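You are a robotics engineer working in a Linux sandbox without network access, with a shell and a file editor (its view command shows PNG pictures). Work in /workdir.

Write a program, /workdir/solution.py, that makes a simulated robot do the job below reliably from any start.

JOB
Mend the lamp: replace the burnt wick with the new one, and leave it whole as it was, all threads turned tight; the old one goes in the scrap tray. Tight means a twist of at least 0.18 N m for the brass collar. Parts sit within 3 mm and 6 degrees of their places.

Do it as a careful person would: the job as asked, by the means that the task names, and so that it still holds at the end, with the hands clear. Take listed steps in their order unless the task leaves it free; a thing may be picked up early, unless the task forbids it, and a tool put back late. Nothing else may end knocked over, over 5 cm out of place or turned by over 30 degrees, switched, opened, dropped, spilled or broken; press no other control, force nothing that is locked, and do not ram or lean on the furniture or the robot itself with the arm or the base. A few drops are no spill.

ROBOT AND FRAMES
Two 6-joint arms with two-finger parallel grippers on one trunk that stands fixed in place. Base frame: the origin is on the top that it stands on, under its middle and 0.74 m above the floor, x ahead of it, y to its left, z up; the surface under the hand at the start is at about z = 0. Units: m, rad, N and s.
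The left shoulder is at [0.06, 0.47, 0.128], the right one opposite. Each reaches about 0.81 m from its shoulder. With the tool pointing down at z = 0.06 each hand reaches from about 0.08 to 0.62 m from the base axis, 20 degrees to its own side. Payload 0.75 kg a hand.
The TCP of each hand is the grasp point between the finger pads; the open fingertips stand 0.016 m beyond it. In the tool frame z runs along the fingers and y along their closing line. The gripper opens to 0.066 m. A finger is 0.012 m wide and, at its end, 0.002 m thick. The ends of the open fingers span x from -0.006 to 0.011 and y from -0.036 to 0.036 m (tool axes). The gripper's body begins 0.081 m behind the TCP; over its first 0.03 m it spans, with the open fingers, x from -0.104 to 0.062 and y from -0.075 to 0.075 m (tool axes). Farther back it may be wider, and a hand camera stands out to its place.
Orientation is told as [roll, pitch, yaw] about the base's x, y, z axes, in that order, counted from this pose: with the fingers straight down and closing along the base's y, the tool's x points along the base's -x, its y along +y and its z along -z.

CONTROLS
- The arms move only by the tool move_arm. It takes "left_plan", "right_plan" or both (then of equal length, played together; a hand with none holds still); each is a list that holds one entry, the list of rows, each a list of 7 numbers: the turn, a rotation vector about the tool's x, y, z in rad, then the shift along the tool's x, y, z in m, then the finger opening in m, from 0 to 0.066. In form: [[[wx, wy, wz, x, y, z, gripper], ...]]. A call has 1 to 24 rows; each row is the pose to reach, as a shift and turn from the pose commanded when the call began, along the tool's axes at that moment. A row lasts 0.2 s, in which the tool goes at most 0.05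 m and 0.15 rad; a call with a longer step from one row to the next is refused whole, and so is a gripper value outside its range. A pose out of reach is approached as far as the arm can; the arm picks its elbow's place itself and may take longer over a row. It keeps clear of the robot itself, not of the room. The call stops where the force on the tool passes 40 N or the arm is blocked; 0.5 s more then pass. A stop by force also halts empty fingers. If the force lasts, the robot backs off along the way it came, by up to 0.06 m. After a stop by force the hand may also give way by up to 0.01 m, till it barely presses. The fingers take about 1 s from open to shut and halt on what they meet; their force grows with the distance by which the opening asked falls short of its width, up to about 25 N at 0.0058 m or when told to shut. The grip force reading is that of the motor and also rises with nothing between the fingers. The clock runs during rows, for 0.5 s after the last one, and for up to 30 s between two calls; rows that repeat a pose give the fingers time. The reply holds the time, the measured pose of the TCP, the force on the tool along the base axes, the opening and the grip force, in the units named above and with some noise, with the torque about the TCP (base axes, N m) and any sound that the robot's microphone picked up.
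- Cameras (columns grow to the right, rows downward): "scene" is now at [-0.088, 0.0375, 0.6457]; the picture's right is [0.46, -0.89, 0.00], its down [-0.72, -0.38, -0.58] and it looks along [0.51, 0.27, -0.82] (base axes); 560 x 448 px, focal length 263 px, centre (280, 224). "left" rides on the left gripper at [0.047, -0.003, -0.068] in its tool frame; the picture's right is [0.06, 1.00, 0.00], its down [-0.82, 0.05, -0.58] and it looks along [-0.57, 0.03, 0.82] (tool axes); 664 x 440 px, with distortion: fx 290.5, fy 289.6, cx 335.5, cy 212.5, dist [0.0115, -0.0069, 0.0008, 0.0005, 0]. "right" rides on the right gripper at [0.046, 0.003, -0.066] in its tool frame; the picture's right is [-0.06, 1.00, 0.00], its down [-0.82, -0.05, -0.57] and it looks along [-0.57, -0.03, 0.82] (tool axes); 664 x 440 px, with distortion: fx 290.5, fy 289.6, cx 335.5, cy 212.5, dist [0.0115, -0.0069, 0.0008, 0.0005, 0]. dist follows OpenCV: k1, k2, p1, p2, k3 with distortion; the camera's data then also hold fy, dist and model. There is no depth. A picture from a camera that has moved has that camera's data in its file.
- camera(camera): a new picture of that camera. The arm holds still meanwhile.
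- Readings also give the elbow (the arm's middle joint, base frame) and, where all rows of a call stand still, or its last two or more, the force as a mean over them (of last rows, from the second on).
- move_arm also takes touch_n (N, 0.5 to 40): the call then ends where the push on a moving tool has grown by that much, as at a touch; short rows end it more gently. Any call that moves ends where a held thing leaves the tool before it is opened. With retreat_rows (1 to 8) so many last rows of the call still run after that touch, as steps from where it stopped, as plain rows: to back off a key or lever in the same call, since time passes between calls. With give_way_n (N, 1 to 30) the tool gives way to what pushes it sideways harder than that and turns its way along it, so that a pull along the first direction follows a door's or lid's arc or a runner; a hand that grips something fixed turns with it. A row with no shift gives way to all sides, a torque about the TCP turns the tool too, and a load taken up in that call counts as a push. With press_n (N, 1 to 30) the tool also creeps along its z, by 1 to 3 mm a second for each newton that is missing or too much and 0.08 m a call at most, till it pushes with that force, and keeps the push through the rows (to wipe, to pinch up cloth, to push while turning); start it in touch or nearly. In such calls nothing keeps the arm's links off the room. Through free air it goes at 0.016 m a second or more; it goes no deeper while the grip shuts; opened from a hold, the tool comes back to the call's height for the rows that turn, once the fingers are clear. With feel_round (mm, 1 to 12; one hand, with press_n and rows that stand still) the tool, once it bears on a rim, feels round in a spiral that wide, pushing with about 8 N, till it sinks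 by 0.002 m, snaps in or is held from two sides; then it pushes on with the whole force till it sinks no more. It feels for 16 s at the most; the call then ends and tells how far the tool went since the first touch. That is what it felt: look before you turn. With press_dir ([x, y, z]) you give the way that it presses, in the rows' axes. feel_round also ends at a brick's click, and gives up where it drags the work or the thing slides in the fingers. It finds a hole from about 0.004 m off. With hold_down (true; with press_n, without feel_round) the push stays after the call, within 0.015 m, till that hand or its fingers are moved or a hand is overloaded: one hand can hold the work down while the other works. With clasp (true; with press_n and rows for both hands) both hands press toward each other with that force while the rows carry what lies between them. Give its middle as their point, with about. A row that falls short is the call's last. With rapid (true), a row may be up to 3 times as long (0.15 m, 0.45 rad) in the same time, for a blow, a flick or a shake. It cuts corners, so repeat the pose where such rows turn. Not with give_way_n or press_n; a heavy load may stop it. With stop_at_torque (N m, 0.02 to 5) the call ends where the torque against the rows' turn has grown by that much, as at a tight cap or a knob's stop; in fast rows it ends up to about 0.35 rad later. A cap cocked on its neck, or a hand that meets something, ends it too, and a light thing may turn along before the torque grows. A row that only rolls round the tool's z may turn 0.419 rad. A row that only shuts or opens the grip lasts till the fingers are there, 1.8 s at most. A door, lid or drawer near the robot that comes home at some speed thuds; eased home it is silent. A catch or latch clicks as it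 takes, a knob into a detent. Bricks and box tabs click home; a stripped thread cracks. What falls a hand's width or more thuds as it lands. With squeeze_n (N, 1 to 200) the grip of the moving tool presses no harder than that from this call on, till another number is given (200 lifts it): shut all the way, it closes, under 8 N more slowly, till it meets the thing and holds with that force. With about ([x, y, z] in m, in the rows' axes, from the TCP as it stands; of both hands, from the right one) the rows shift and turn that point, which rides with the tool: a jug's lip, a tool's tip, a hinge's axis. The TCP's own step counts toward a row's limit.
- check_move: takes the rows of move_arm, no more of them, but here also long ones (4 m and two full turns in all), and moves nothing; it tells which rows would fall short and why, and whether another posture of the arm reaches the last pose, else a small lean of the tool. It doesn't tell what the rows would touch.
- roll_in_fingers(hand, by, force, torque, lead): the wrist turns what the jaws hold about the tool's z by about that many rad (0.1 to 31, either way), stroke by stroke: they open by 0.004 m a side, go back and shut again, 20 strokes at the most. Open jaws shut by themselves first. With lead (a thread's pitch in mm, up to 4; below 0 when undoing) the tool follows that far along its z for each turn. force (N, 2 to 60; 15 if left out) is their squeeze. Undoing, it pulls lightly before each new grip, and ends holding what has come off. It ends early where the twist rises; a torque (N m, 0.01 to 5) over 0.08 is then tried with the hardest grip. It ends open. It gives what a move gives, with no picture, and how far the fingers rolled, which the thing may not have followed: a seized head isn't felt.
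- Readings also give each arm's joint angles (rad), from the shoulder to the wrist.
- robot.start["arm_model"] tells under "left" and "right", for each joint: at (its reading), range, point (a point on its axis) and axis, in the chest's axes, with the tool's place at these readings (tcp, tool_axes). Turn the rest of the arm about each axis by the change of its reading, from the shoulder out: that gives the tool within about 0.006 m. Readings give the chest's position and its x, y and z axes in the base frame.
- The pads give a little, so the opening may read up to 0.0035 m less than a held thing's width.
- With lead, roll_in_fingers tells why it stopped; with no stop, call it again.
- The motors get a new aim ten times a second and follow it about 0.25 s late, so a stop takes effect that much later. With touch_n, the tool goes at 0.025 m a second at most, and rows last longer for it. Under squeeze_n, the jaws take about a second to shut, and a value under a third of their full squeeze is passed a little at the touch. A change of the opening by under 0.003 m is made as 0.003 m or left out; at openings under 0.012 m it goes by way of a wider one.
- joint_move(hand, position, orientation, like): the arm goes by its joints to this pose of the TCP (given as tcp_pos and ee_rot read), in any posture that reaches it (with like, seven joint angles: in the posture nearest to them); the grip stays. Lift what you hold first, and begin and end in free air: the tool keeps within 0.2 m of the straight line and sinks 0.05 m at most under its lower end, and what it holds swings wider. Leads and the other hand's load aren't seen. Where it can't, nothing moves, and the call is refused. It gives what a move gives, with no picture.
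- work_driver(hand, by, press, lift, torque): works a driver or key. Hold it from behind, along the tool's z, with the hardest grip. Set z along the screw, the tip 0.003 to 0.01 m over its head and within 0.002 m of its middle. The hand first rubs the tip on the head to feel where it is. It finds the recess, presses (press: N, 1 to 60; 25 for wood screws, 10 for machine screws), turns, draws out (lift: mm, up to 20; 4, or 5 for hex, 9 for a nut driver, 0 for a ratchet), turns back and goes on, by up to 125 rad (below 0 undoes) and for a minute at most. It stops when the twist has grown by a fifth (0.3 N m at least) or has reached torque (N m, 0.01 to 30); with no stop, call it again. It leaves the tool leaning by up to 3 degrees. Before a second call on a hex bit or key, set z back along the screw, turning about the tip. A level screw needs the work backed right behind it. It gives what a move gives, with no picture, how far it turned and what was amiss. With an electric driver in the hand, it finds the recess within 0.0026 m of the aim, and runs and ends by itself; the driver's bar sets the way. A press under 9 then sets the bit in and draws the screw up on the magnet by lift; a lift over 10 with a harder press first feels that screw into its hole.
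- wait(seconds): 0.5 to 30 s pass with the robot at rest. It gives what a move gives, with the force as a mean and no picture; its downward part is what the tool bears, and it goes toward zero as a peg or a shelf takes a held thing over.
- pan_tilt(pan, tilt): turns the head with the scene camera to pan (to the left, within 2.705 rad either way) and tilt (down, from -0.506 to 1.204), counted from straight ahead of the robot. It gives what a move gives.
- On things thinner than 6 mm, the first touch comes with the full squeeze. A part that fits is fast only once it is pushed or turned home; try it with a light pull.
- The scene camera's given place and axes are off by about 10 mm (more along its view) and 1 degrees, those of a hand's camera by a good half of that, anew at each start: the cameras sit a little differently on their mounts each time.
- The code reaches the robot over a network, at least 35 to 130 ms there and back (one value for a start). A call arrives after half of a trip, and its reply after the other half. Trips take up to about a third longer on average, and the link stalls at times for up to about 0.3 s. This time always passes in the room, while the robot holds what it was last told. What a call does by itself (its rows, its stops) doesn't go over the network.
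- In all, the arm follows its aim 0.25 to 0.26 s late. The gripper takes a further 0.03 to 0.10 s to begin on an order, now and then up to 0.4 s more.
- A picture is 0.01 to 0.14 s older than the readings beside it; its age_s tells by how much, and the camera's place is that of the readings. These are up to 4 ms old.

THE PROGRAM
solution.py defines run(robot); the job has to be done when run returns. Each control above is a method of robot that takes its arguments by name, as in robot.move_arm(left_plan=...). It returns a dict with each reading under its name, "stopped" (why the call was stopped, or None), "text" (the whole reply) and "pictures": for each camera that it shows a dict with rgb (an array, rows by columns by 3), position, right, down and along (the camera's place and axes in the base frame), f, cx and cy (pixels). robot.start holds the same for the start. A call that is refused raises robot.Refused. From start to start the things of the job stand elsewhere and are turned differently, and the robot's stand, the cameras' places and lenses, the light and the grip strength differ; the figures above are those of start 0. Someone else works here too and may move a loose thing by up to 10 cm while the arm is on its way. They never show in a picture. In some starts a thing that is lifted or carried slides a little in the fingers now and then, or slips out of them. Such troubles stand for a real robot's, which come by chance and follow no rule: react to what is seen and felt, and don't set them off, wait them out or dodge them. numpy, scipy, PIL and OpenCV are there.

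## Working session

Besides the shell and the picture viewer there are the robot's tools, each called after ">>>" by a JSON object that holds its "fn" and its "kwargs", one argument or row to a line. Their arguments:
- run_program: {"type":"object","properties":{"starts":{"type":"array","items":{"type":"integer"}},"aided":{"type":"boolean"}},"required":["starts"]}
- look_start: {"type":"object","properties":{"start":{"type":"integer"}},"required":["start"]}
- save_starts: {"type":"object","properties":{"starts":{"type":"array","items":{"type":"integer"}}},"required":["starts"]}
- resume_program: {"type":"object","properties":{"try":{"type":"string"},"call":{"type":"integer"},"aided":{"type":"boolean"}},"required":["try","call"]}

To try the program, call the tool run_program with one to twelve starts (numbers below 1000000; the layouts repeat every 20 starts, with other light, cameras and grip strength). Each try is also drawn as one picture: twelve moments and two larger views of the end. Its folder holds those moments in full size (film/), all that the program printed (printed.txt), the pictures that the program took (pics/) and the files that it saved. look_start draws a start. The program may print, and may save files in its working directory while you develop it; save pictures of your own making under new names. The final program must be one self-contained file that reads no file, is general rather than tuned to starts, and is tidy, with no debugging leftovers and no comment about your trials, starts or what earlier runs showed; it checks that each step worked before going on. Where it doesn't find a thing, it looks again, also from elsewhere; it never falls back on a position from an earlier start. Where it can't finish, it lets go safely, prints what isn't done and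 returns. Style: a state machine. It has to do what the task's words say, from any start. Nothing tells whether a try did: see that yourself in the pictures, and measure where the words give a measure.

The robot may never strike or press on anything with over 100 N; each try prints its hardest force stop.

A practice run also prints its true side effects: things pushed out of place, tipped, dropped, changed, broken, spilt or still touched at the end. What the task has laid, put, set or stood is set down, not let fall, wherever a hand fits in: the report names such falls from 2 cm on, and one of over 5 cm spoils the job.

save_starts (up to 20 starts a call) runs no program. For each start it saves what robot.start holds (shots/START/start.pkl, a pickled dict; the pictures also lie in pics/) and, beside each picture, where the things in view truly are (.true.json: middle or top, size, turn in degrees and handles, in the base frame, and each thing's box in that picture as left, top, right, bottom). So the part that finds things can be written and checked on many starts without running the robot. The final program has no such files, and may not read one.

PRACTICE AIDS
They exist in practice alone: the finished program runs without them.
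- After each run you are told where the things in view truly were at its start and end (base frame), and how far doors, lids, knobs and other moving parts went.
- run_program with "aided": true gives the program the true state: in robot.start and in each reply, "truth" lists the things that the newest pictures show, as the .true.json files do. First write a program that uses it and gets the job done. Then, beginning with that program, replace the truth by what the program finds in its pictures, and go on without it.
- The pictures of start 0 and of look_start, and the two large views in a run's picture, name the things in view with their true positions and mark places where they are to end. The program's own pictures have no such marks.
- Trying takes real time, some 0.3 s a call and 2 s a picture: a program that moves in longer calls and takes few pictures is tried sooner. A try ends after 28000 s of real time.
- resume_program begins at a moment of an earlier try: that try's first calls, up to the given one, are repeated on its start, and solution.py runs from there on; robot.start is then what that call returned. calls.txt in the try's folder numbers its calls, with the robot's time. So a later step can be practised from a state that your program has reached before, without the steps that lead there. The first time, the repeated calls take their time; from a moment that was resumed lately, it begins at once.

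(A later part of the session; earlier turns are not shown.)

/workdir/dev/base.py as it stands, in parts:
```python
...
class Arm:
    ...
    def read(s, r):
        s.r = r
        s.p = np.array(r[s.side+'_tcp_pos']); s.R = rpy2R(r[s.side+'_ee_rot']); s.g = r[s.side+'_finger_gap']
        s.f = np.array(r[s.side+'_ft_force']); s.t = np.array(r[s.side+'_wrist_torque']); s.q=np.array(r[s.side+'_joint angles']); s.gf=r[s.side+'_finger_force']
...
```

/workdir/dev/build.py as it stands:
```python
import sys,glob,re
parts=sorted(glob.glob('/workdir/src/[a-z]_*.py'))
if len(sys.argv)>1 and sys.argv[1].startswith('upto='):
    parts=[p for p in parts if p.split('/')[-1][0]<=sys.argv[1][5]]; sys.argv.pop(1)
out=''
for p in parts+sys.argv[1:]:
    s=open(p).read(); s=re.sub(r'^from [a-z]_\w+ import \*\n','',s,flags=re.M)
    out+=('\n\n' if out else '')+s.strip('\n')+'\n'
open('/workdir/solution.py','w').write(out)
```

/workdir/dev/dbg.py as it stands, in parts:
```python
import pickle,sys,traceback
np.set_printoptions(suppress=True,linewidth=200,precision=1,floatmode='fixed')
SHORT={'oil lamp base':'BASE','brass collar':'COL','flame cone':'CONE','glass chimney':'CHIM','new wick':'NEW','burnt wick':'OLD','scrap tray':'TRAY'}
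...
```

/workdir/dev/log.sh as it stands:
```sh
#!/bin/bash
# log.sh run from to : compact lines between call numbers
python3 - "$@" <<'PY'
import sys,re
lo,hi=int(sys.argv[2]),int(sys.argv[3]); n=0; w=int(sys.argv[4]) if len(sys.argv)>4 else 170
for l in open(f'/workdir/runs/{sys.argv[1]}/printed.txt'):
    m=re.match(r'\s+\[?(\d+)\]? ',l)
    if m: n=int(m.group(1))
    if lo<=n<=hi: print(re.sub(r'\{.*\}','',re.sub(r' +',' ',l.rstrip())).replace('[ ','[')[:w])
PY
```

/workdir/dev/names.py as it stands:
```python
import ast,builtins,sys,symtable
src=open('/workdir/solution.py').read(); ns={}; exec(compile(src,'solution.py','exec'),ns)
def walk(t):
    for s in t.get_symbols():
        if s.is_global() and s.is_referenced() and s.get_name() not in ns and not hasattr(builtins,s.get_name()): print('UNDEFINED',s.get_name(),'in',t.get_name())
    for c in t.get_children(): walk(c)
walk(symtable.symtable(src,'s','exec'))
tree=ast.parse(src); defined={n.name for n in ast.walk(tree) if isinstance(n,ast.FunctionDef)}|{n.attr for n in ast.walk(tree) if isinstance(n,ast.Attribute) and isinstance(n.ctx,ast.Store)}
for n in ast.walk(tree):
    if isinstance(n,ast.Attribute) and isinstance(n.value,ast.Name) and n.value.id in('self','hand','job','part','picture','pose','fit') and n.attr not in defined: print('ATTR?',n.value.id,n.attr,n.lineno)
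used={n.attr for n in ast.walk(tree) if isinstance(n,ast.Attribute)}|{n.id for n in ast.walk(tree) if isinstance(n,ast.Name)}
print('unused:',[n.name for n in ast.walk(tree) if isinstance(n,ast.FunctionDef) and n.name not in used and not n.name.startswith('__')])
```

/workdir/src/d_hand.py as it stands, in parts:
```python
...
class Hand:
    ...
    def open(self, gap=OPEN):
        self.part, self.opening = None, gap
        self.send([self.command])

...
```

```bash
cd /workdir; dev/log.sh 016_start1 286 316 150 | grep -v BASE.m; echo; grep -E "STATE|TROUBLE" runs/016_start2/printed.txt | tr '\n' ';'; grep -n -E "pull_up|twist_felt" runs/016_start2/printed.txt | cut -c1-200
```

```text
 286 l wind_up.shut n=1 p=[282.1 52.8 114.9] ax=[0.0 0.1] s=2.60 gap=54.2 b=-2.6 tz=0.02 
 287 l tighten.press n=1 p=[282.2 52.8 114.8] ax=[0.0 0.1] s=2.60 gap=54.2 b=1.6 tz=0.01
 288 l tighten.twist_felt n=3 p=[282.2 52.8 114.8] ax=[0.0 0.1] s=2.60 gap=54.2 b=4.6 tz=0.01
 289 l tighten.roll n=21 p=[280.8 52.7 113.3] ax=[-0.1 -0.0] s=-2.60 gap=53.8 b=3.5 tz=0.01  | NEW(293, 55) z72 y-72 t0 | COL(293, 56) z92 y-163 t0 | 
 290 l tighten.open n=1 p=[281.3 53.6 112.8] ax=[0.1 0.2] s=-2.60 gap=65.7 b=-1.4 tz=-0.01 | COL(293, 56) z92 y-164 t0
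 291 l wind_up.roll n=14 p=[281.0 56.0 110.3] ax=[-0.1 0.6] s=2.59 gap=65.7 b=-1.9 tz=0.00
 [292] COLLAR m=0.68 s=0.69 n=650 at=[281.6 53.1 93.0] d=[-0.0 0.6 -1.6] tilt=[-0.0 0.3]
 293 l wind_up.settle n=1 p=[280.7 53.8 112.4] ax=[-0.2 0.2] s=2.60 gap=65.7 b=-6.5 tz=-0.01
 294 l wind_up.settle n=1 p=[281.0 53.3 112.5] ax=[-0.2 0.1] s=2.59 gap=65.7 b=-1.0 tz=0.03
 [295] COLLAR m=0.69 s=0.69 n=612 at=[281.3 52.9 92.7] d=[0.0 0.4 -0.1] tilt=[0.1 0.2]
 296 l shut.relax n=1 p=[281.3 53.7 112.5] ax=[-0.1 0.1] s=2.59 gap=65.7 b=-3.7 tz=0.01
 297 l wind_up.shut n=1 p=[281.7 53.8 112.5] ax=[-0.1 0.2] s=2.59 gap=54.4 b=-4.0 tz=-0.01  | COL(293, 56) z92 y-163 t0
 298 l tighten.press n=1 p=[281.8 53.8 112.4] ax=[0.0 0.0] s=2.59 gap=54.2 b=4.8 tz=-0.01 | COL(293, 56) z92 y-164 t0
 299 l tighten.twist_felt n=3 p=[281.8 53.8 112.4] ax=[0.0 0.0] s=2.59 gap=54.2 b=3.9 tz=0.03
 300 l tighten.roll n=6 p=[282.6 52.4 112.0] ax=[0.3 -0.4] s=1.31 gap=54.0 b=1.8 tz=0.06  | COL(293, 56) z92 y122 t0
 301 l tighten.roll n=24 p=[281.4 52.1 111.8] ax=[0.2 -0.4] s=0.11 gap=53.8 b=2.6 tz=0.03  | NEW(292, 56) z72 y-72 t0 | COL(292, 57) z91 y52 t0 | BASE
 302 l tighten.roll n=24 p=[280.3 52.2 111.4] ax=[0.2 -0.3] s=-0.96 gap=53.8 b=-2.1 tz=-0.10 stopped in row 23 (left hand): the torque grew by the amo
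 303 l pull_up.press n=1 p=[280.4 52.2 111.3] ax=[0.2 -0.3] s=-0.96 gap=53.8 b=-0.1 tz=-0.08
 304 l tighten.pull_up n=1 p=[280.4 52.2 111.3] ax=[0.2 -0.3] s=-0.96 gap=53.8 b=4.9 tz=0.02
 305 l pull_up.twist_felt n=3 p=[280.4 52.1 111.3] ax=[0.3 -0.4] s=-0.96 gap=53.8 b=4.1 tz=0.03
 306 l tighten.pull_up n=1 p=[280.4 52.1 111.3] ax=[0.3 -0.4] s=-0.96 gap=53.8 b=2.2 tz=0.19
 307 l pull_up.twist_felt n=3 p=[280.4 52.1 111.3] ax=[0.3 -0.5] s=-0.96 gap=53.8 b=2.3 tz=0.16
 308 l tighten.pull_up n=1 p=[280.4 52.1 111.3] ax=[0.3 -0.5] s=-0.96 gap=53.8 b=4.7 tz=0.31
 309 l pull_up.twist_felt n=3 p=[280.4 52.1 111.2] ax=[0.2 -0.6] s=-0.96 gap=53.8 b=3.4 tz=0.27
 310 l tighten.pull_up n=1 p=[280.4 52.1 111.2] ax=[0.2 -0.6] s=-0.96 gap=53.8 b=-1.5 tz=0.35
 311 l pull_up.twist_felt n=3 p=[280.4 52.1 111.2] ax=[0.2 -0.6] s=-0.96 gap=53.8 b=-1.8 tz=0.37
 312 l tighten.open n=1 p=[280.8 52.3 111.2] ax=[0.4 -0.5] s=-1.00 gap=65.7 b=-3.5 tz=0.02
 [313] COLLAR m=0.78 s=0.79 n=608 at=[280.7 52.1 91.6] d=[-0.2 -0.3 -1.4] tilt=[-0.2 -0.2]
 314 l tighten.roll n=3 p=[280.5 51.8 111.1] ax=[0.4 -0.6] s=-0.01 gap=65.7 b=-3.3 tz=-0.01
 315 l tighten n=5 p=[280.0 51.2 168.4] ax=[0.7 -1.4] s=-0.01 gap=65.7 b=-7.9 tz=0.01
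STATE pick_up call 315
 316 l reach_for.travel n=8 p=[119.7 178.6 172.5] ax=[0.0 -0.5] s=0.01 gap=65.7 b=-1.7 tz=0.00

STATE survey call 0;STATE lift_off call 1;STATE park call 12;STATE lift_off call 24;STATE park call 37;STATE unscrew call 50;STATE park call 101;STATE lift_off call 114;STATE scrap call 126;STATE pick_up call 141;STATE fit call 155;STATE pick_up call 178;STATE fit call 187;STATE tighten call 211;STATE pick_up call 262;STATE fit call 272;STATE pick_up call 295;STATE fit call 304;STATE finish call 329;86:  66 l loosen.twist_felt n=3 p=[297.4 147.4 109.8] ax=[ 0.7 -0.5] s=-2.47 gap=54.0 b=-0.2 tz=-0.03   
278:  217 l tighten.twist_felt n=3 p=[293.8 153.0 116.6] ax=[-0.1  0.3] s=2.60 gap=53.6 b=8.7 tz=-0.03   
290:  227 l tighten.twist_felt n=3 p=[293.2 153.0 117.5] ax=[ 0.3 -0.5] s=2.60 gap=54.0 b=8.6 tz=0.00   
299:  235 l tighten.twist_felt n=3 p=[293.1 154.1 112.9] ax=[-0.0 -0.1] s=2.59 gap=54.0 b=9.1 tz=0.01   
313:  247 l tighten.twist_felt n=3 p=[293.1 153.2 112.4] ax=[-0.0 -0.3] s=2.60 gap=54.0 b=8.3 tz=0.03   
316:  250 l pull_up.press n=1 p=[292.8 152.2 110.6] ax=[-0.2 -0.6] s=-1.01 gap=53.6 b=4.1 tz=-0.11   | COL(293, 154) z91 y-4 t0 | BASE(293, 154) z0 y-88 t0
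317:  251 l tighten.pull_up n=1 p=[292.7 152.2 110.6] ax=[-0.2 -0.6] s=-1.01 gap=53.6 b=2.4 tz=0.00   
318:  252 l pull_up.twist_felt n=3 p=[292.7 152.2 110.6] ax=[-0.2 -0.6] s=-1.01 gap=53.6 b=1.2 tz=0.00   
319:  253 l tighten.pull_up n=1 p=[292.7 152.2 110.5] ax=[-0.2 -0.6] s=-1.01 gap=53.6 b=1.4 tz=0.13   
320:  254 l pull_up.twist_felt n=3 p=[292.7 152.2 110.5] ax=[-0.2 -0.6] s=-1.01 gap=53.6 b=2.0 tz=0.13   
321:  255 l tighten.pull_up n=1 p=[292.8 152.2 110.5] ax=[-0.2 -0.6] s=-1.01 gap=53.6 b=1.7 tz=0.25   
322:  256 l pull_up.twist_felt n=3 p=[292.8 152.2 110.5] ax=[-0.2 -0.6] s=-1.01 gap=53.6 b=2.6 tz=0.26   
323:  257 l tighten.pull_up n=1 p=[292.8 152.2 110.5] ax=[-0.2 -0.6] s=-1.01 gap=53.6 b=1.5 tz=0.35   
324:  258 l pull_up.twist_felt n=3 p=[292.8 152.2 110.5] ax=[-0.2 -0.6] s=-1.01 gap=53.6 b=0.3 tz=0.32   
```

```bash
cd /workdir; python3 - <<'E'
s=open('dev/dbg.py').read()
s=s.replace("import pickle,sys,traceback\n","""import pickle,sys,traceback,builtins
def print(*a):
    with open('log.txt','a') as f: builtins.print(*a,file=f)
    if not str(a[0]).startswith((' ','STATE')): builtins.print(*a)
""")
open('dev/dbg.py','w').write(s)
s=open('dev/log.sh').read().replace('printed.txt','log.txt')
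open('dev/log.sh','w').write(s)
E
python3 dev/build.py dev/dbg.py; python3 dev/names.py; df -h /workdir | tail -1; du -sh runs runs/016_start1
```

```text
UNDEFINED k in top
UNDEFINED v in top
UNDEFINED self in top
UNDEFINED part in top
unused: ['persistent_id', 'reducer_override', 'persistent_load']
/dev/vda        252G  2.6G   79G   4% /
1.1G	runs
```

>>> {"fn": "run_program", "kwargs": {
  "starts": [0,3,4,5,6,7,8,9],
  "aided": true
}}

```text
start 0: the program ran to its end; ended at 401 s after 329 calls; force stops 0; side effects: none; picture: runs/017_start0/film.png
truly, at the start (base frame, m): new wick middle [0.294, 0.007, 0.034], turned -172.0 degrees; flame cone middle [0.295, 0.15, 0.124], turned -90.0 degrees; glass chimney middle [0.295, 0.15, 0.174], turned -90.0 degrees; brass collar middle [0.295, 0.15, 0.105], turned -90.0 degrees; burnt wick middle [0.295, 0.15, 0.106], turned -90.0 degrees; lamp scrap top [0.255, 0.46, 0.004], turned -90.0 degrees; oil lamp base middle [0.295, 0.15, 0.05], turned -90.0 degrees; scrap tray middle [0.255, 0.46, 0.011], turned -90.0 degrees; leaflet middle [0.513, 0.164, 0.133], turned -97.0 degrees; wick holder middle [0.235, -0.15, 0.017], turned -90.0 degrees
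truly, at the end (base frame, m): new wick middle [0.292, 0.151, 0.106], turned -162.0 degrees; flame cone middle [0.291, 0.151, 0.124], turned -91.0 degrees; glass chimney middle [0.292, 0.15, 0.174], turned -90.0 degrees; brass collar middle [0.292, 0.15, 0.105], turned 8.0 degrees; burnt wick middle [0.253, 0.46, 0.038], turned -44.0 degrees; lamp scrap top [0.255, 0.46, 0.004], turned -90.0 degrees; scrap tray middle [0.255, 0.46, 0.011], turned -90.0 degrees; oil lamp base middle [0.292, 0.15, 0.05], turned -91.0 degrees; leaflet middle [0.513, 0.164, 0.133], turned -97.0 degrees; wick holder middle [0.235, -0.15, 0.017], turned -90.0 degrees
The lamp is whole again with its new wick, and the burnt one is in the scrap tray.

start 3: the program ran to its end; ended at 291 s after 247 calls; force stops 0; side effects: none; picture: runs/017_start3/film.png
truly, at the start (base frame, m): new wick middle [0.325, -0.057, 0.034], turned -55.0 degrees; flame cone middle [0.295, 0.15, 0.124], turned -90.0 degrees; glass chimney middle [0.295, 0.15, 0.174], turned -90.0 degrees; brass collar middle [0.295, 0.15, 0.105], turned -90.0 degrees; burnt wick middle [0.295, 0.15, 0.106], turned -90.0 degrees; lamp scrap top [0.255, 0.46, 0.004], turned -90.0 degrees; scrap tray middle [0.255, 0.46, 0.011], turned -90.0 degrees; leaflet middle [0.504, 0.262, 0.133], turned -94.0 degrees; oil lamp base middle [0.295, 0.15, 0.05], turned -90.0 degrees; wick holder middle [0.235, -0.15, 0.017], turned -90.0 degrees
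truly, at the end (base frame, m): new wick middle [0.295, 0.154, 0.106], turned -45.0 degrees; flame cone middle [0.125, 0.189, 0.018], turned -113.0 degrees; glass chimney middle [0.282, 0.293, 0.068], turned -74.0 degrees; brass collar middle [0.125, 0.292, 0.014], turned -145.0 degrees; burnt wick middle [0.252, 0.457, 0.038], turned -39.0 degrees; lamp scrap top [0.255, 0.46, 0.004], turned -90.0 degrees; oil lamp base middle [0.295, 0.154, 0.05], turned -87.0 degrees; leaflet middle [0.504, 0.262, 0.133], turned -94.0 degrees; wick holder middle [0.235, -0.15, 0.017], turned -90.0 degrees; scrap tray middle [0.255, 0.46, 0.011], turned -90.0 degrees
TROUBLE 247 the new wick is not seen in the lamp

start 4: the program ran to its end; ended at 463 s after 378 calls; force stops 0; side effects: none; picture: runs/017_start4/film.png
truly, at the start (base frame, m): new wick middle [0.049, -0.126, 0.034], turned 144.0 degrees; flame cone middle [0.295, 0.05, 0.124], turned -90.0 degrees; glass chimney middle [0.295, 0.05, 0.174], turned -90.0 degrees; brass collar middle [0.295, 0.05, 0.105], turned -90.0 degrees; burnt wick middle [0.295, 0.05, 0.106], turned -90.0 degrees; lamp scrap top [0.255, 0.36, 0.004], turned -90.0 degrees; oil lamp base middle [0.295, 0.05, 0.05], turned -90.0 degrees; scrap tray middle [0.255, 0.36, 0.011], turned -90.0 degrees; wick holder middle [0.235, -0.25, 0.017], turned -90.0 degrees; leaflet middle [0.583, 0.171, 0.133], turned -88.0 degrees
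truly, at the end (base frame, m): new wick middle [0.29, 0.056, 0.106], turned -156.0 degrees; flame cone middle [0.29, 0.057, 0.124], turned -68.0 degrees; glass chimney middle [0.29, 0.057, 0.174], turned -89.0 degrees; brass collar middle [0.29, 0.057, 0.105], turned -11.0 degrees; burnt wick middle [0.253, 0.364, 0.038], turned -57.0 degrees; lamp scrap top [0.255, 0.36, 0.004], turned -90.0 degrees; scrap tray middle [0.255, 0.36, 0.011], turned -90.0 degrees; wick holder middle [0.235, -0.25, 0.017], turned -90.0 degrees
The lamp is whole again with its new wick, and the burnt one is in the scrap tray.

start 5: the program ran to its end; ended at 409 s after 324 calls; force stops 0; side effects: none; picture: runs/017_start5/film.png
truly, at the start (base frame, m): new wick middle [0.14, -0.133, 0.034], turned -9.0 degrees; flame cone middle [0.295, 0.1, 0.124], turned -90.0 degrees; glass chimney middle [0.295, 0.1, 0.174], turned -90.0 degrees; brass collar middle [0.295, 0.1, 0.105], turned -90.0 degrees; burnt wick middle [0.295, 0.1, 0.106], turned -90.0 degrees; lamp scrap top [0.255, 0.41, 0.004], turned -90.0 degrees; scrap tray middle [0.255, 0.41, 0.011], turned -90.0 degrees; oil lamp base middle [0.295, 0.1, 0.05], turned -90.0 degrees; leaflet middle [0.517, 0.161, 0.133], turned -98.0 degrees; wick holder middle [0.235, -0.2, 0.017], turned -90.0 degrees
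truly, at the end (base frame, m): new wick middle [0.338, 0.106, 0.106], turned 16.0 degrees; flame cone middle [0.097, 0.285, 0.018], turned -94.0 degrees; glass chimney middle [0.301, 0.242, 0.068], turned -75.0 degrees; brass collar middle [0.337, 0.106, 0.105], turned 12.0 degrees; burnt wick middle [0.252, 0.412, 0.038], turned -60.0 degrees; lamp scrap top [0.255, 0.41, 0.004], turned -90.0 degrees; scrap tray middle [0.255, 0.41, 0.011], turned -90.0 degrees; oil lamp base middle [0.337, 0.106, 0.05], turned -86.0 degrees; wick holder middle [0.235, -0.2, 0.017], turned -90.0 degrees; leaflet middle [0.517, 0.161, 0.133], turned -98.0 degrees
TROUBLE 324 the flame cone is not where it was

start 6: the program ran to its end; ended at 505 s after 396 calls; force stops 0; side effects: none; picture: runs/017_start6/film.png
truly, at the start (base frame, m): new wick middle [0.108, -0.109, 0.034], turned 54.0 degrees; flame cone middle [0.295, 0.05, 0.124], turned -90.0 degrees; glass chimney middle [0.295, 0.05, 0.174], turned -90.0 degrees; brass collar middle [0.295, 0.05, 0.105], turned -90.0 degrees; burnt wick middle [0.295, 0.05, 0.106], turned -90.0 degrees; lamp scrap top [0.255, 0.36, 0.004], turned -90.0 degrees; leaflet middle [0.492, 0.179, 0.133], turned -87.0 degrees; oil lamp base middle [0.295, 0.05, 0.05], turned -90.0 degrees; scrap tray middle [0.255, 0.36, 0.011], turned -90.0 degrees; wick holder middle [0.235, -0.25, 0.017], turned -90.0 degrees
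truly, at the end (base frame, m): new wick middle [0.293, 0.053, 0.106], turned 94.0 degrees; flame cone middle [0.294, 0.053, 0.124], turned -90.0 degrees; glass chimney middle [0.293, 0.054, 0.174], turned -88.0 degrees; brass collar middle [0.293, 0.053, 0.105], turned -9.0 degrees; burnt wick middle [0.256, 0.36, 0.038], turned -53.0 degrees; lamp scrap top [0.255, 0.36, 0.004], turned -90.0 degrees; scrap tray middle [0.255, 0.36, 0.011], turned -90.0 degrees; wick holder middle [0.235, -0.25, 0.017], turned -90.0 degrees; leaflet middle [0.492, 0.179, 0.133], turned -87.0 degrees
The lamp is whole again with its new wick, and the burnt one is in the scrap tray.

start 7: the program ran to its end; ended at 18 s after 12 calls; force stops 0; side effects: none; picture: runs/017_start7/film.png
truly, at the start (base frame, m): new wick middle [0.263, 0.016, 0.034], turned -14.0 degrees; flame cone middle [0.295, 0.15, 0.124], turned -90.0 degrees; glass chimney middle [0.295, 0.15, 0.174], turned -90.0 degrees; brass collar middle [0.295, 0.15, 0.105], turned -90.0 degrees; burnt wick middle [0.295, 0.15, 0.106], turned -90.0 degrees; lamp scrap top [0.255, 0.46, 0.004], turned -90.0 degrees; oil lamp base middle [0.295, 0.15, 0.05], turned -90.0 degrees; scrap tray middle [0.255, 0.46, 0.011], turned -90.0 degrees; leaflet middle [0.598, 0.167, 0.133], turned -91.0 degrees; wick holder middle [0.235, -0.15, 0.017], turned -90.0 degrees
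truly, at the end (base frame, m): new wick middle [0.263, 0.016, 0.034], turned -14.0 degrees; flame cone middle [0.295, 0.15, 0.124], turned -91.0 degrees; glass chimney middle [0.457, 0.321, 0.028], turned 73.0 degrees; brass collar middle [0.295, 0.15, 0.105], turned -90.0 degrees; burnt wick middle [0.295, 0.15, 0.106], turned -90.0 degrees; lamp scrap top [0.255, 0.46, 0.004], turned -90.0 degrees; oil lamp base middle [0.295, 0.15, 0.05], turned -90.0 degrees; scrap tray middle [0.255, 0.46, 0.011], turned -90.0 degrees; leaflet middle [0.598, 0.167, 0.133], turned -91.0 degrees; wick holder middle [0.235, -0.15, 0.017], turned -90.0 degrees
TROUBLE 12 the glass chimney slipped out of the fingers

start 8: the program ran to its end; ended at 469 s after 382 calls; force stops 0; side effects: none; picture: runs/017_start8/film.png
truly, at the start (base frame, m): new wick middle [0.237, -0.131, 0.034], turned 116.0 degrees; flame cone middle [0.295, 0.05, 0.124], turned -90.0 degrees; glass chimney middle [0.295, 0.05, 0.174], turned -90.0 degrees; brass collar middle [0.295, 0.05, 0.105], turned -90.0 degrees; burnt wick middle [0.295, 0.05, 0.106], turned -90.0 degrees; lamp scrap top [0.255, 0.36, 0.004], turned -90.0 degrees; scrap tray middle [0.255, 0.36, 0.011], turned -90.0 degrees; leaflet middle [0.554, 0.176, 0.133], turned -85.0 degrees; oil lamp base middle [0.295, 0.05, 0.05], turned -90.0 degrees; wick holder middle [0.235, -0.25, 0.017], turned -90.0 degrees
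truly, at the end (base frame, m): new wick middle [0.292, 0.053, 0.106], turned 138.0 degrees; flame cone middle [0.292, 0.054, 0.124], turned -95.0 degrees; glass chimney middle [0.292, 0.054, 0.174], turned -90.0 degrees; brass collar middle [0.293, 0.053, 0.105], turned 8.0 degrees; burnt wick middle [0.251, 0.361, 0.038], turned -60.0 degrees; lamp scrap top [0.255, 0.36, 0.004], turned -90.0 degrees; scrap tray middle [0.255, 0.36, 0.011], turned -90.0 degrees; wick holder middle [0.235, -0.25, 0.017], turned -90.0 degrees
The lamp is whole again with its new wick, and the burnt one is in the scrap tray.

start 9: the program ran to its end; ended at 439 s after 341 calls; force stops 0; side effects: none; picture: runs/017_start9/film.png
truly, at the start (base frame, m): new wick middle [0.338, -0.013, 0.034], turned 135.0 degrees; flame cone middle [0.295, 0.15, 0.124], turned -90.0 degrees; glass chimney middle [0.295, 0.15, 0.174], turned -90.0 degrees; brass collar middle [0.295, 0.15, 0.105], turned -90.0 degrees; burnt wick middle [0.295, 0.15, 0.106], turned -90.0 degrees; lamp scrap top [0.255, 0.46, 0.004], turned -90.0 degrees; oil lamp base middle [0.295, 0.15, 0.05], turned -90.0 degrees; scrap tray middle [0.255, 0.46, 0.011], turned -90.0 degrees; leaflet middle [0.53, 0.154, 0.133], turned -94.0 degrees
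truly, at the end (base frame, m): new wick middle [0.294, 0.155, 0.106], turned 168.0 degrees; flame cone middle [0.294, 0.155, 0.124], turned -90.0 degrees; glass chimney middle [0.295, 0.155, 0.174], turned -89.0 degrees; brass collar middle [0.295, 0.155, 0.105], turned 11.0 degrees; burnt wick middle [0.254, 0.458, 0.038], turned -36.0 degrees; lamp scrap top [0.255, 0.46, 0.004], turned -90.0 degrees; scrap tray middle [0.255, 0.46, 0.011], turned -90.0 degrees; oil lamp base middle [0.295, 0.155, 0.05], turned -87.0 degrees
The lamp is whole again with its new wick, and the burnt one is in the scrap tray.
```

```bash
cd /workdir; dev/log.sh 017_start7 5 14 220; echo; grep -E "STATE|TROUBLE" runs/017_start3/log.txt | tr '\n' ';';echo;  grep -E "STATE|TROUBLE" runs/017_start5/log.txt | tr '\n' ';'; echo; grep -n "BASE(3[123]" runs/017_start5/log.txt | head -3 | cut -c1-300
```

```text
 [5] BASE m=0.73 s=0.73 n=154 at=[296.7 149.3 -0.4] d=[0.5 -0.3 -0.4] tilt=[-0.1 0.4]
 [5] CHIMNEY m=0.72 s=0.73 n=218 at=[296.6 149.9 107.2] d=[0.2 -0.1 0.6] tilt=[0.0 0.1]
 6 l reach_for.settle n=1 p=[297.3 148.3 263.3] ax=[-0.0 0.3] s=-0.00 gap=66.0 b=-1.3 tz=0.01
 7 l grasp.reach_for n=5 p=[299.0 150.5 227.4] ax=[0.1 0.1] s=-0.01 gap=66.0 b=-1.1 tz=0.03
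 [8] BASE m=0.65 s=0.65 n=163 at=[296.3 151.9 -0.0] d=[0.5 0.6 0.1] tilt=[-0.1 0.0]
 [8] CHIMNEY m=0.62 s=0.62 n=297 at=[296.0 152.4 107.2] d=[-0.2 0.5 0.3] tilt=[0.2 -0.4]
 9 l shut.relax n=1 p=[299.4 150.3 227.5] ax=[0.1 0.0] s=-0.01 gap=66.0 b=-4.0 tz=0.02
 10 l grasp.shut n=1 p=[299.4 150.3 227.6] ax=[0.1 -0.0] s=-0.01 gap=36.2 b=-4.5 tz=0.00  | CHIM(296, 151) z107 y-90 t0
 11 l lift_off.draw_out n=7 p=[299.7 149.7 277.3] ax=[0.2 -0.0] s=-0.01 gap=36.1 b=-1.7 tz=0.00 | CHIM(296, 150) z132 y-91 t1
STATE park call 11
 12 l stand.travel n=6 p=[301.9 273.3 278.0] ax=[0.1 -0.4] s=-0.01 gap=1.8 b=-2.7 tz=-0.01 stopped in row 6 (left hand): the held thing left the tool; | CONE(295, 150) z107 y-91 t0 | CHIM(456, 321) z-15 y77 t98
TROUBLE 12 the glass chimney slipped out of the fingers

STATE survey call 0;STATE lift_off call 1;STATE park call 11;STATE lift_off call 23;STATE park call 32;STATE unscrew call 45;STATE park call 95;STATE lift_off call 107;STATE scrap call 119;STATE pick_up call 135;STATE pass_on call 151;STATE pick_up call 167;STATE fit call 181;STATE lift_off call 209;STATE fit call 217;STATE lift_off call 240;TROUBLE 247 the new wick is not seen in the lamp;
STATE survey call 0;STATE lift_off call 1;STATE park call 12;STATE lift_off call 25;STATE park call 36;STATE unscrew call 49;STATE park call 98;STATE lift_off call 110;STATE scrap call 123;STATE pick_up call 142;STATE pass_on call 156;STATE pick_up call 173;STATE fit call 184;STATE pick_up call 211;STATE fit call 222;STATE tighten call 256;STATE pick_up call 320;TROUBLE 324 the flame cone is not where it was;
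283:  226 l fit.travel n=1 p=[296.8 104.0 178.5] ax=[-0.1 -0.7] s=2.60 gap=53.7 b=-0.7 tz=-0.01   | NEW(323, 103) z72 y14 t5 | COL(295, 99) z139 y14 t2 | BASE(321, 102) z0 y-86 t0
284:      TRUE NEW(324, 104) z72 y14 t5 | COL(296, 100) z139 y15 t2 | BASE(323, 103) z0 y-86 t0
288:  228 l line_up.settle n=2 p=[335.4 118.2 182.6] ax=[-0.1  3.2] s=2.60 gap=53.7 b=-1.9 tz=0.01   | NEW(339, 105) z72 y13 t0 | COL(334, 113) z143 y18 t2 | BASE(339, 105) z0 y-86 t0
```

View /workdir/runs/017_start7/film.png

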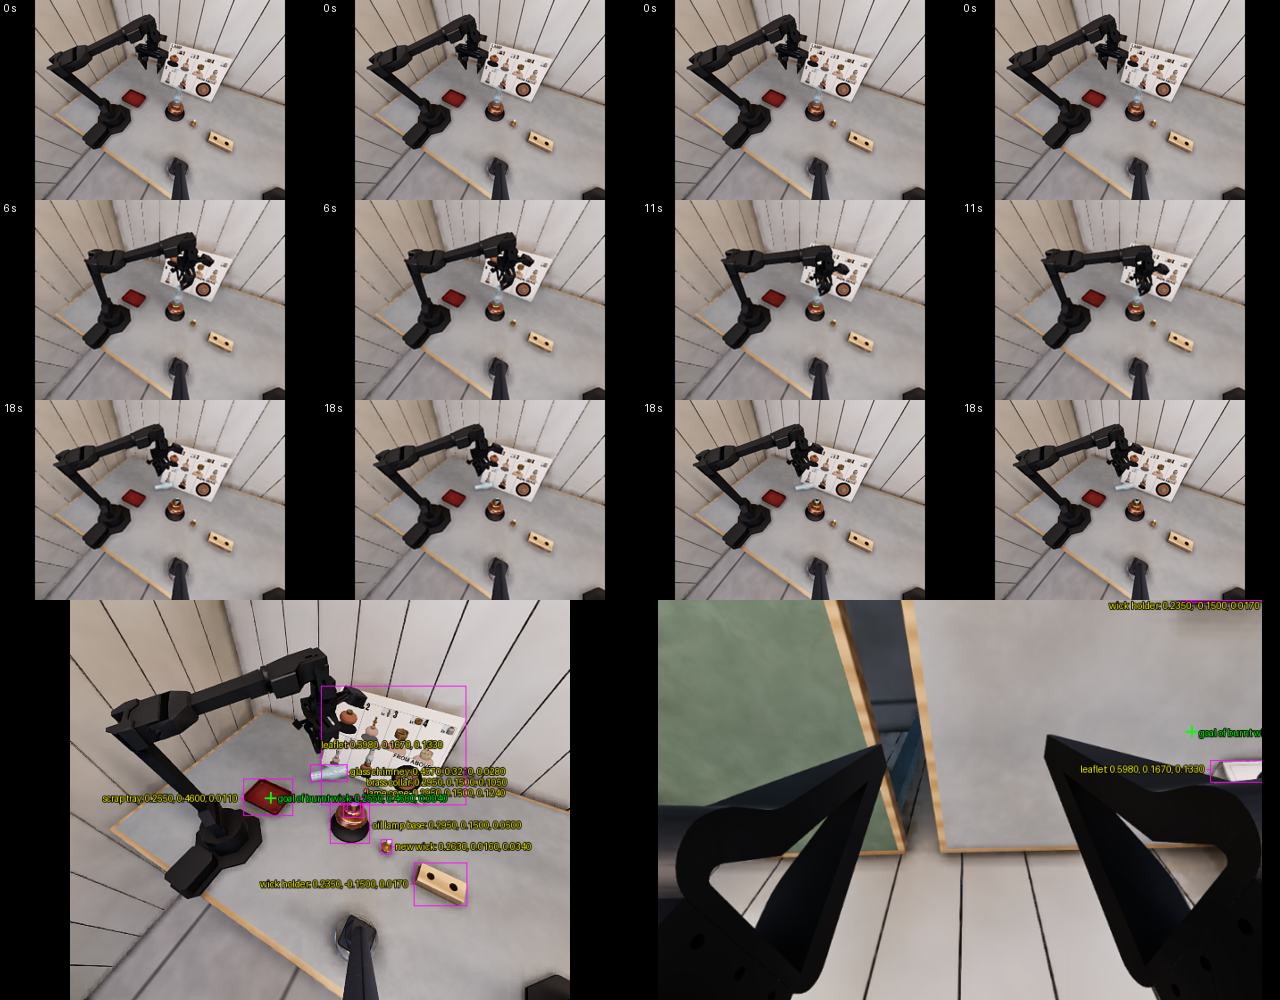

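```bash
cd /workdir; grep -h "lift_off.draw_out" runs/017_start*/log.txt | grep CHIM | cut -c1-170; dev/log.sh 017_start3 181 247 190 | grep -v "BASE m"
```

```text
  11 l lift_off.draw_out n=7 p=[293.0 142.6 276.2] ax=[-0.2  0.2] s=-0.00 gap=36.4 b=-2.4 tz=0.03   | CHIM(294, 150) z156 y-90 t0
  11 l lift_off.draw_out n=7 p=[290.5 142.3 276.6] ax=[0.0 0.2] s=-0.03 gap=35.7 b=-2.7 tz=0.00   | CHIM(296, 151) z155 y-91 t0
  11 l lift_off.draw_out n=7 p=[301.6  52.5 276.1] ax=[ 0.0 -0.1] s=-0.00 gap=36.5 b=-1.6 tz=-0.01   | CHIM(296, 50) z155 y-90 t0
  12 l lift_off.draw_out n=7 p=[296.3 108.6 279.6] ax=[0.0 0.1] s=0.00 gap=36.5 b=-2.5 tz=0.02   | CHIM(295, 101) z157 y-90 t0
  13 l lift_off.draw_out n=7 p=[292.3  51.2 283.4] ax=[ 0.6 -0.8] s=0.00 gap=36.5 b=-3.3 tz=0.00   | CHIM(295, 50) z159 y-90 t0
  11 l lift_off.draw_out n=7 p=[299.7 149.7 277.3] ax=[ 0.2 -0.0] s=-0.01 gap=36.1 b=-1.7 tz=0.00   | CHIM(296, 150) z132 y-91 t1
  13 l lift_off.draw_out n=7 p=[293.8  52.3 277.3] ax=[-0.2 -0.3] s=-0.01 gap=36.7 b=-3.0 tz=-0.04   | CHIM(294, 51) z156 y-90 t0
  12 l lift_off.draw_out n=7 p=[297.3 146.3 277.6] ax=[-0.1  0.1] s=-0.00 gap=36.3 b=-3.6 tz=0.03   | CHIM(295, 150) z156 y-90 t0
 181 l pick_up n=4 p=[202.1 8.7 75.9] ax=[-0.0 0.2] s=-0.03 gap=13.4 b=-8.9 tz=0.01 | NEW(211, 18) z24 y-63 t0
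STATE fit call 181
 182 l fit.travel n=5 p=[201.9 8.0 165.6] ax=[-0.1 0.3] s=-0.03 gap=13.4 b=-8.3 tz=-0.02 | NEW(211, 17) z113 y-63 t0
 183 l fit.travel n=6 p=[288.1 144.9 169.0] ax=[0.3 -0.3] s=-0.03 gap=13.4 b=-1.8 tz=0.03 | NEW(295, 155) z118 y-45 t0
 184 l fit.travel n=1 p=[289.3 143.5 168.9] ax=[-0.1 0.0] s=-0.03 gap=13.4 b=-2.0 tz=-0.02 | NEW(296, 154) z118 y-45 t0
 [185] kept s=0.53 at=[288.2 145.2 118.1] d=[0.0 0.1 0.6] tilt=[0.3 0.1]
 [185] NEW_WICK m=0.61 s=0.61 n=85 at=[288.4 145.0 119.5] d=[0.2 -0.1 2.0] tilt=[-0.5 1.2]
 186 l line_up.settle n=1 p=[289.2 144.2 164.9] ax=[-0.8 1.1] s=-0.03 gap=13.4 b=-2.4 tz=-0.01 | NEW(295, 155) z114 y-45 t1
 187 l line_up.settle n=1 p=[288.8 144.7 164.9] ax=[-0.6 1.3] s=-0.02 gap=13.4 b=-2.9 tz=0.03 | NEW(295, 155) z114 y-44 t1
 [188] kept s=0.59 at=[287.2 147.8 115.7] d=[0.0 0.4 0.2] tilt=[-0.2 -0.3]
 [188] NEW_WICK m=0.59 s=0.59 n=84 at=[287.3 147.9 115.9] d=[0.1 0.5 0.3] tilt=[-0.3 -0.4]
 189 l fit.line_up n=2 p=[288.4 142.9 156.3] ax=[-0.9 1.3] s=-0.03 gap=13.4 b=-2.3 tz=0.06 | NEW(294, 154) z105 y-45 t1
 [190] kept s=0.51 at=[286.7 145.5 106.9] d=[0.1 -0.1 -0.0] tilt=[0.2 -0.0]
 [190] NEW_WICK m=0.55 s=0.55 n=93 at=[285.4 147.3 105.8] d=[-1.3 1.8 -1.1] tilt=[2.0 -2.4]
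 191 l line_up.settle n=1 p=[288.8 143.7 154.4] ax=[-0.8 1.2] s=-0.03 gap=13.4 b=-2.6 tz=0.00 | NEW(295, 155) z103 y-45 t1
 [192] kept s=0.48 at=[287.0 146.5 105.0] d=[0.0 0.1 0.0] tilt=[0.1 -0.1]
 [192] NEW_WICK m=0.53 s=0.54 n=91 at=[285.8 148.1 103.2] d=[-1.2 1.7 -1.8] tilt=[2.2 -2.8]
 193 l fit.line_up n=1 p=[288.0 145.0 153.3] ax=[-0.8 1.2] s=-0.03 gap=13.4 b=-2.1 tz=0.02 | NEW(294, 156) z102 y-45 t1
 194 l fit.lower n=1 p=[288.1 145.0 149.5] ax=[-0.8 1.0] s=-0.03 gap=13.4 b=-0.5 tz=0.01 | NEW(294, 156) z98 y-45 t1
 195 l fit.lower n=1 p=[289.1 143.6 147.4] ax=[-0.5 0.8] s=-0.03 gap=13.4 b=-1.4 tz=0.01 | NEW(295, 154) z96 y-45 t1
 196 l fit.lower n=1 p=[289.2 143.7 145.3] ax=[-0.5 0.8] s=-0.03 gap=13.4 b=-0.9 tz=0.01 | NEW(295, 154) z94 y-45 t1
 197 l fit.lower n=1 p=[289.1 143.7 141.8] ax=[-0.7 0.9] s=-0.03 gap=13.4 b=-0.4 tz=0.02 | NEW(295, 154) z91 y-45 t1
 198 l fit.lower n=1 p=[289.0 143.8 138.5] ax=[-0.7 0.9] s=-0.03 gap=13.4 b=-0.6 tz=0.02 | NEW(295, 154) z87 y-45 t1
 199 l fit.lower n=1 p=[289.1 143.6 135.3] ax=[-0.7 0.9] s=-0.03 gap=13.4 b=-1.0 tz=0.00 | NEW(295, 154) z84 y-45 t1
 200 l fit.lower n=1 p=[289.0 143.6 131.9] ax=[-0.6 0.9] s=-0.03 gap=13.4 b=-0.3 tz=0.03 | NEW(295, 154) z81 y-45 t0
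 201 l fit.lower n=1 p=[289.0 143.5 129.2] ax=[-0.7 1.0] s=-0.03 gap=13.4 b=-0.5 tz=0.03 | NEW(295, 154) z78 y-45 t1
 202 l fit.lower n=1 p=[289.0 143.6 125.9] ax=[-0.6 1.0] s=-0.03 gap=13.4 b=-1.4 tz=0.00 | NEW(295, 154) z75 y-45 t0
 203 l fit.lower n=1 p=[288.8 143.8 123.0] ax=[-0.5 0.8] s=-0.03 gap=13.4 b=-0.3 tz=0.02 | NEW(295, 154) z72 y-45 t0
 204 l fit.lower n=1 p=[288.9 143.6 122.9] ax=[-0.7 1.0] s=-0.03 gap=13.4 b=-0.1 tz=-0.03 | NEW(295, 154) z72 y-45 t1
 205 l fit.lower n=1 p=[289.1 143.4 122.7] ax=[-0.5 0.7] s=-0.03 gap=13.4 b=9.3 tz=0.00 | NEW(295, 154) z72 y-45 t0
 206 l let_go.relax n=1 p=[289.1 143.4 122.8] ax=[-0.4 0.7] s=-0.03 gap=13.4 b=-3.9 tz=0.00
 207 l let_go.open n=1 p=[289.4 143.2 122.6] ax=[-0.3 0.5] s=-0.03 gap=40.5 b=-1.9 tz=-0.01
 208 l fit.let_go n=6 p=[288.6 144.1 172.8] ax=[-0.4 0.6] s=-0.04 gap=40.5 b=-7.3 tz=-0.01
 [209] NEW_WICK m=0.57 s=0.59 n=92 at=[285.2 148.3 76.5] d=[-1.4 1.3 3.7] tilt=[0.7 -0.7]
STATE lift_off call 209
 210 l reach_for.travel n=1 p=[288.1 144.9 190.9] ax=[0.1 -0.0] s=-0.03 gap=65.9 b=-7.9 tz=-0.03
 [211] NEW_WICK m=0.50 s=0.52 n=83 at=[285.4 148.4 75.7] d=[-1.3 1.2 3.1] tilt=[0.7 -1.0]
 212 l reach_for.settle n=2 p=[286.6 146.7 166.8] ax=[0.0 -0.1] s=-0.03 gap=39.9 b=-0.9 tz=0.04
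 213 l grasp.reach_for n=5 p=[287.6 145.7 126.8] ax=[0.1 -0.0] s=-0.03 gap=39.9 b=-1.2 tz=0.05
 [214] NEW_WICK m=0.44 s=0.44 n=137 at=[285.6 147.9 75.0] d=[-1.3 1.4 1.9] tilt=[0.6 -0.7]
 215 l shut.relax n=1 p=[287.0 146.2 126.4] ax=[0.0 0.1] s=-0.03 gap=39.9 b=-2.9 tz=0.03
 216 l grasp.shut n=1 p=[287.1 146.0 126.5] ax=[0.0 0.1] s=-0.03 gap=13.4 b=-3.2 tz=-0.01 
 217 l lift_off.draw_out n=6 p=[286.9 146.6 166.9] ax=[-0.1 0.3] s=-0.03 gap=13.4 b=-9.0 tz=-0.04 | NEW(295, 155) z113 y-45 t0
STATE fit call 217
 218 l fit.travel n=1 p=[288.0 144.9 169.1] ax=[0.1 -0.0] s=-0.02 gap=13.4 b=-2.6 tz=-0.03 | NEW(296, 153) z115 y-44 t0
 [219] kept s=0.39 at=[287.1 146.2 117.4] d=[0.1 -0.1 -0.1] tilt=[-0.1 -0.1]
 [219] NEW_WICK m=0.54 s=0.56 n=82 at=[288.0 145.9 113.0] d=[1.1 -0.4 -4.5] tilt=[1.5 -2.7]
 220 l line_up.settle n=1 p=[285.4 148.0 164.8] ax=[1.4 -2.6] s=-0.04 gap=13.4 b=-1.3 tz=0.00 | NEW(294, 155) z110 y-45 t3
 TRUE NEW(294, 155) z109 y-45 t3
 [221] kept s=0.42 at=[286.6 146.1 108.8] d=[-0.2 -0.2 0.1] tilt=[0.3 0.1]
 [221] NEW_WICK m=0.48 s=0.49 n=85 at=[286.5 146.3 110.6] d=[-0.4 0.1 1.9] tilt=[-0.5 1.2]
 222 l fit.line_up n=1 p=[285.3 147.7 163.4] ax=[1.8 -2.7] s=-0.03 gap=13.4 b=-3.8 tz=0.04 | NEW(294, 155) z108 y-45 t3
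 [223] kept s=0.41 at=[286.9 145.9 107.4] d=[-0.3 -0.1 0.1] tilt=[-0.2 0.1]
 [223] NEW_WICK m=0.51 s=0.52 n=89 at=[286.5 146.3 110.1] d=[-0.7 0.3 2.8] tilt=[-1.3 1.7]
 224 l fit.line_up n=2 p=[287.3 145.7 157.4] ax=[0.6 -1.0] s=-0.04 gap=13.4 b=-2.5 tz=0.00 | NEW(296, 154) z103 y-45 t1
 225 l fit.lower n=1 p=[287.5 145.6 154.3] ax=[0.6 -0.9] s=-0.04 gap=13.4 b=-1.0 tz=-0.02 | NEW(296, 154) z100 y-45 t1
 226 l fit.lower n=1 p=[287.3 145.8 152.3] ax=[0.6 -1.0] s=-0.03 gap=13.4 b=-2.7 tz=0.01 | NEW(296, 154) z98 y-45 t1
 227 l fit.lower n=1 p=[287.3 146.1 148.3] ax=[0.7 -1.0] s=-0.04 gap=13.4 b=-0.5 tz=0.01 | NEW(295, 154) z94 y-45 t1
 228 l fit.lower n=1 p=[287.3 145.7 145.2] ax=[0.4 -0.9] s=-0.04 gap=13.4 b=-0.9 tz=0.00 | NEW(296, 154) z90 y-45 t1
 229 l fit.lower n=1 p=[287.2 145.8 143.3] ax=[0.5 -1.0] s=-0.04 gap=13.4 b=-0.8 tz=0.03 | NEW(295, 154) z89 y-45 t1
 230 l fit.lower n=1 p=[287.2 146.0 139.0] ax=[0.5 -0.9] s=-0.04 gap=13.4 b=-2.5 tz=-0.06 | NEW(295, 154) z84 y-45 t1
 231 l fit.lower n=1 p=[287.1 145.6 138.0] ax=[0.9 -0.7] s=-0.03 gap=13.4 b=-1.7 tz=0.00 | NEW(295, 154) z83 y-45 t1
 232 l fit.lower n=1 p=[286.6 145.3 133.9] ax=[0.5 -0.9] s=-0.03 gap=13.4 b=-1.9 tz=0.02 | NEW(295, 153) z79 y-45 t1
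 233 l fit.lower n=1 p=[287.2 146.0 131.9] ax=[0.6 -0.9] s=-0.04 gap=13.4 b=-4.0 tz=0.04 | NEW(295, 154) z77 y-45 t1
 234 l fit.lower n=1 p=[287.3 145.9 126.9] ax=[0.5 -1.0] s=-0.04 gap=13.4 b=-0.9 tz=0.03 | NEW(295, 154) z72 y-45 t1
 235 l fit.lower n=1 p=[287.2 146.0 126.6] ax=[0.7 -0.8] s=-0.03 gap=13.4 b=0.8 tz=0.02
 236 l fit.lower n=1 p=[287.4 145.9 126.4] ax=[0.6 -1.0] s=-0.04 gap=13.4 b=5.2 tz=0.04 | NEW(296, 154) z72 y-45 t0
 237 l let_go.relax n=1 p=[287.2 146.3 126.4] ax=[0.6 -0.9] s=-0.04 gap=13.4 b=-4.1 tz=0.04 | NEW(295, 155) z72 y-45 t0
 238 l let_go.open n=1 p=[287.4 146.0 126.5] ax=[0.6 -1.0] s=-0.04 gap=40.5 b=-2.8 tz=0.04 | NEW(295, 154) z72 y-45 t0
 239 l fit.let_go n=6 p=[287.1 146.1 176.9] ax=[0.5 -0.9] s=-0.03 gap=40.5 b=-7.5 tz=-0.04
 [240] NEW_WICK m=0.52 s=0.55 n=91 at=[284.9 148.0 76.9] d=[-1.5 1.6 4.3] tilt=[0.8 -0.5]
STATE lift_off call 240
 241 l reach_for.travel n=1 p=[287.1 144.1 190.1] ax=[0.3 0.1] s=-0.03 gap=65.9 b=-1.2 tz=0.00
 [242] NEW_WICK m=0.46 s=0.49 n=83 at=[285.4 148.2 76.2] d=[-1.3 1.6 3.9] tilt=[0.8 -0.9]
 243 l reach_for.settle n=2 p=[287.8 145.8 165.5] ax=[0.0 -0.1] s=-0.04 gap=39.9 b=-0.1 tz=-0.02
 244 l grasp.reach_for n=5 p=[287.3 145.5 128.2] ax=[0.0 -0.1] s=-0.03 gap=39.9 b=-1.3 tz=0.04
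 [245] NEW_WICK m=0.45 s=0.46 n=134 at=[286.8 146.6 73.0] d=[-0.1 0.1 -0.4] tilt=[1.2 -0.8]
 246 l reach_for.settle n=1 p=[288.7 143.1 124.8] ax=[-0.1 0.1] s=-0.03 gap=39.9 b=0.1 tz=0.01
 [247] NEW_WICK m=0.41 s=0.42 n=137 at=[286.8 146.3 72.8] d=[-0.0 -0.1 -0.4] tilt=[1.2 -0.5]
TROUBLE 247 the new wick is not seen in the lamp
```

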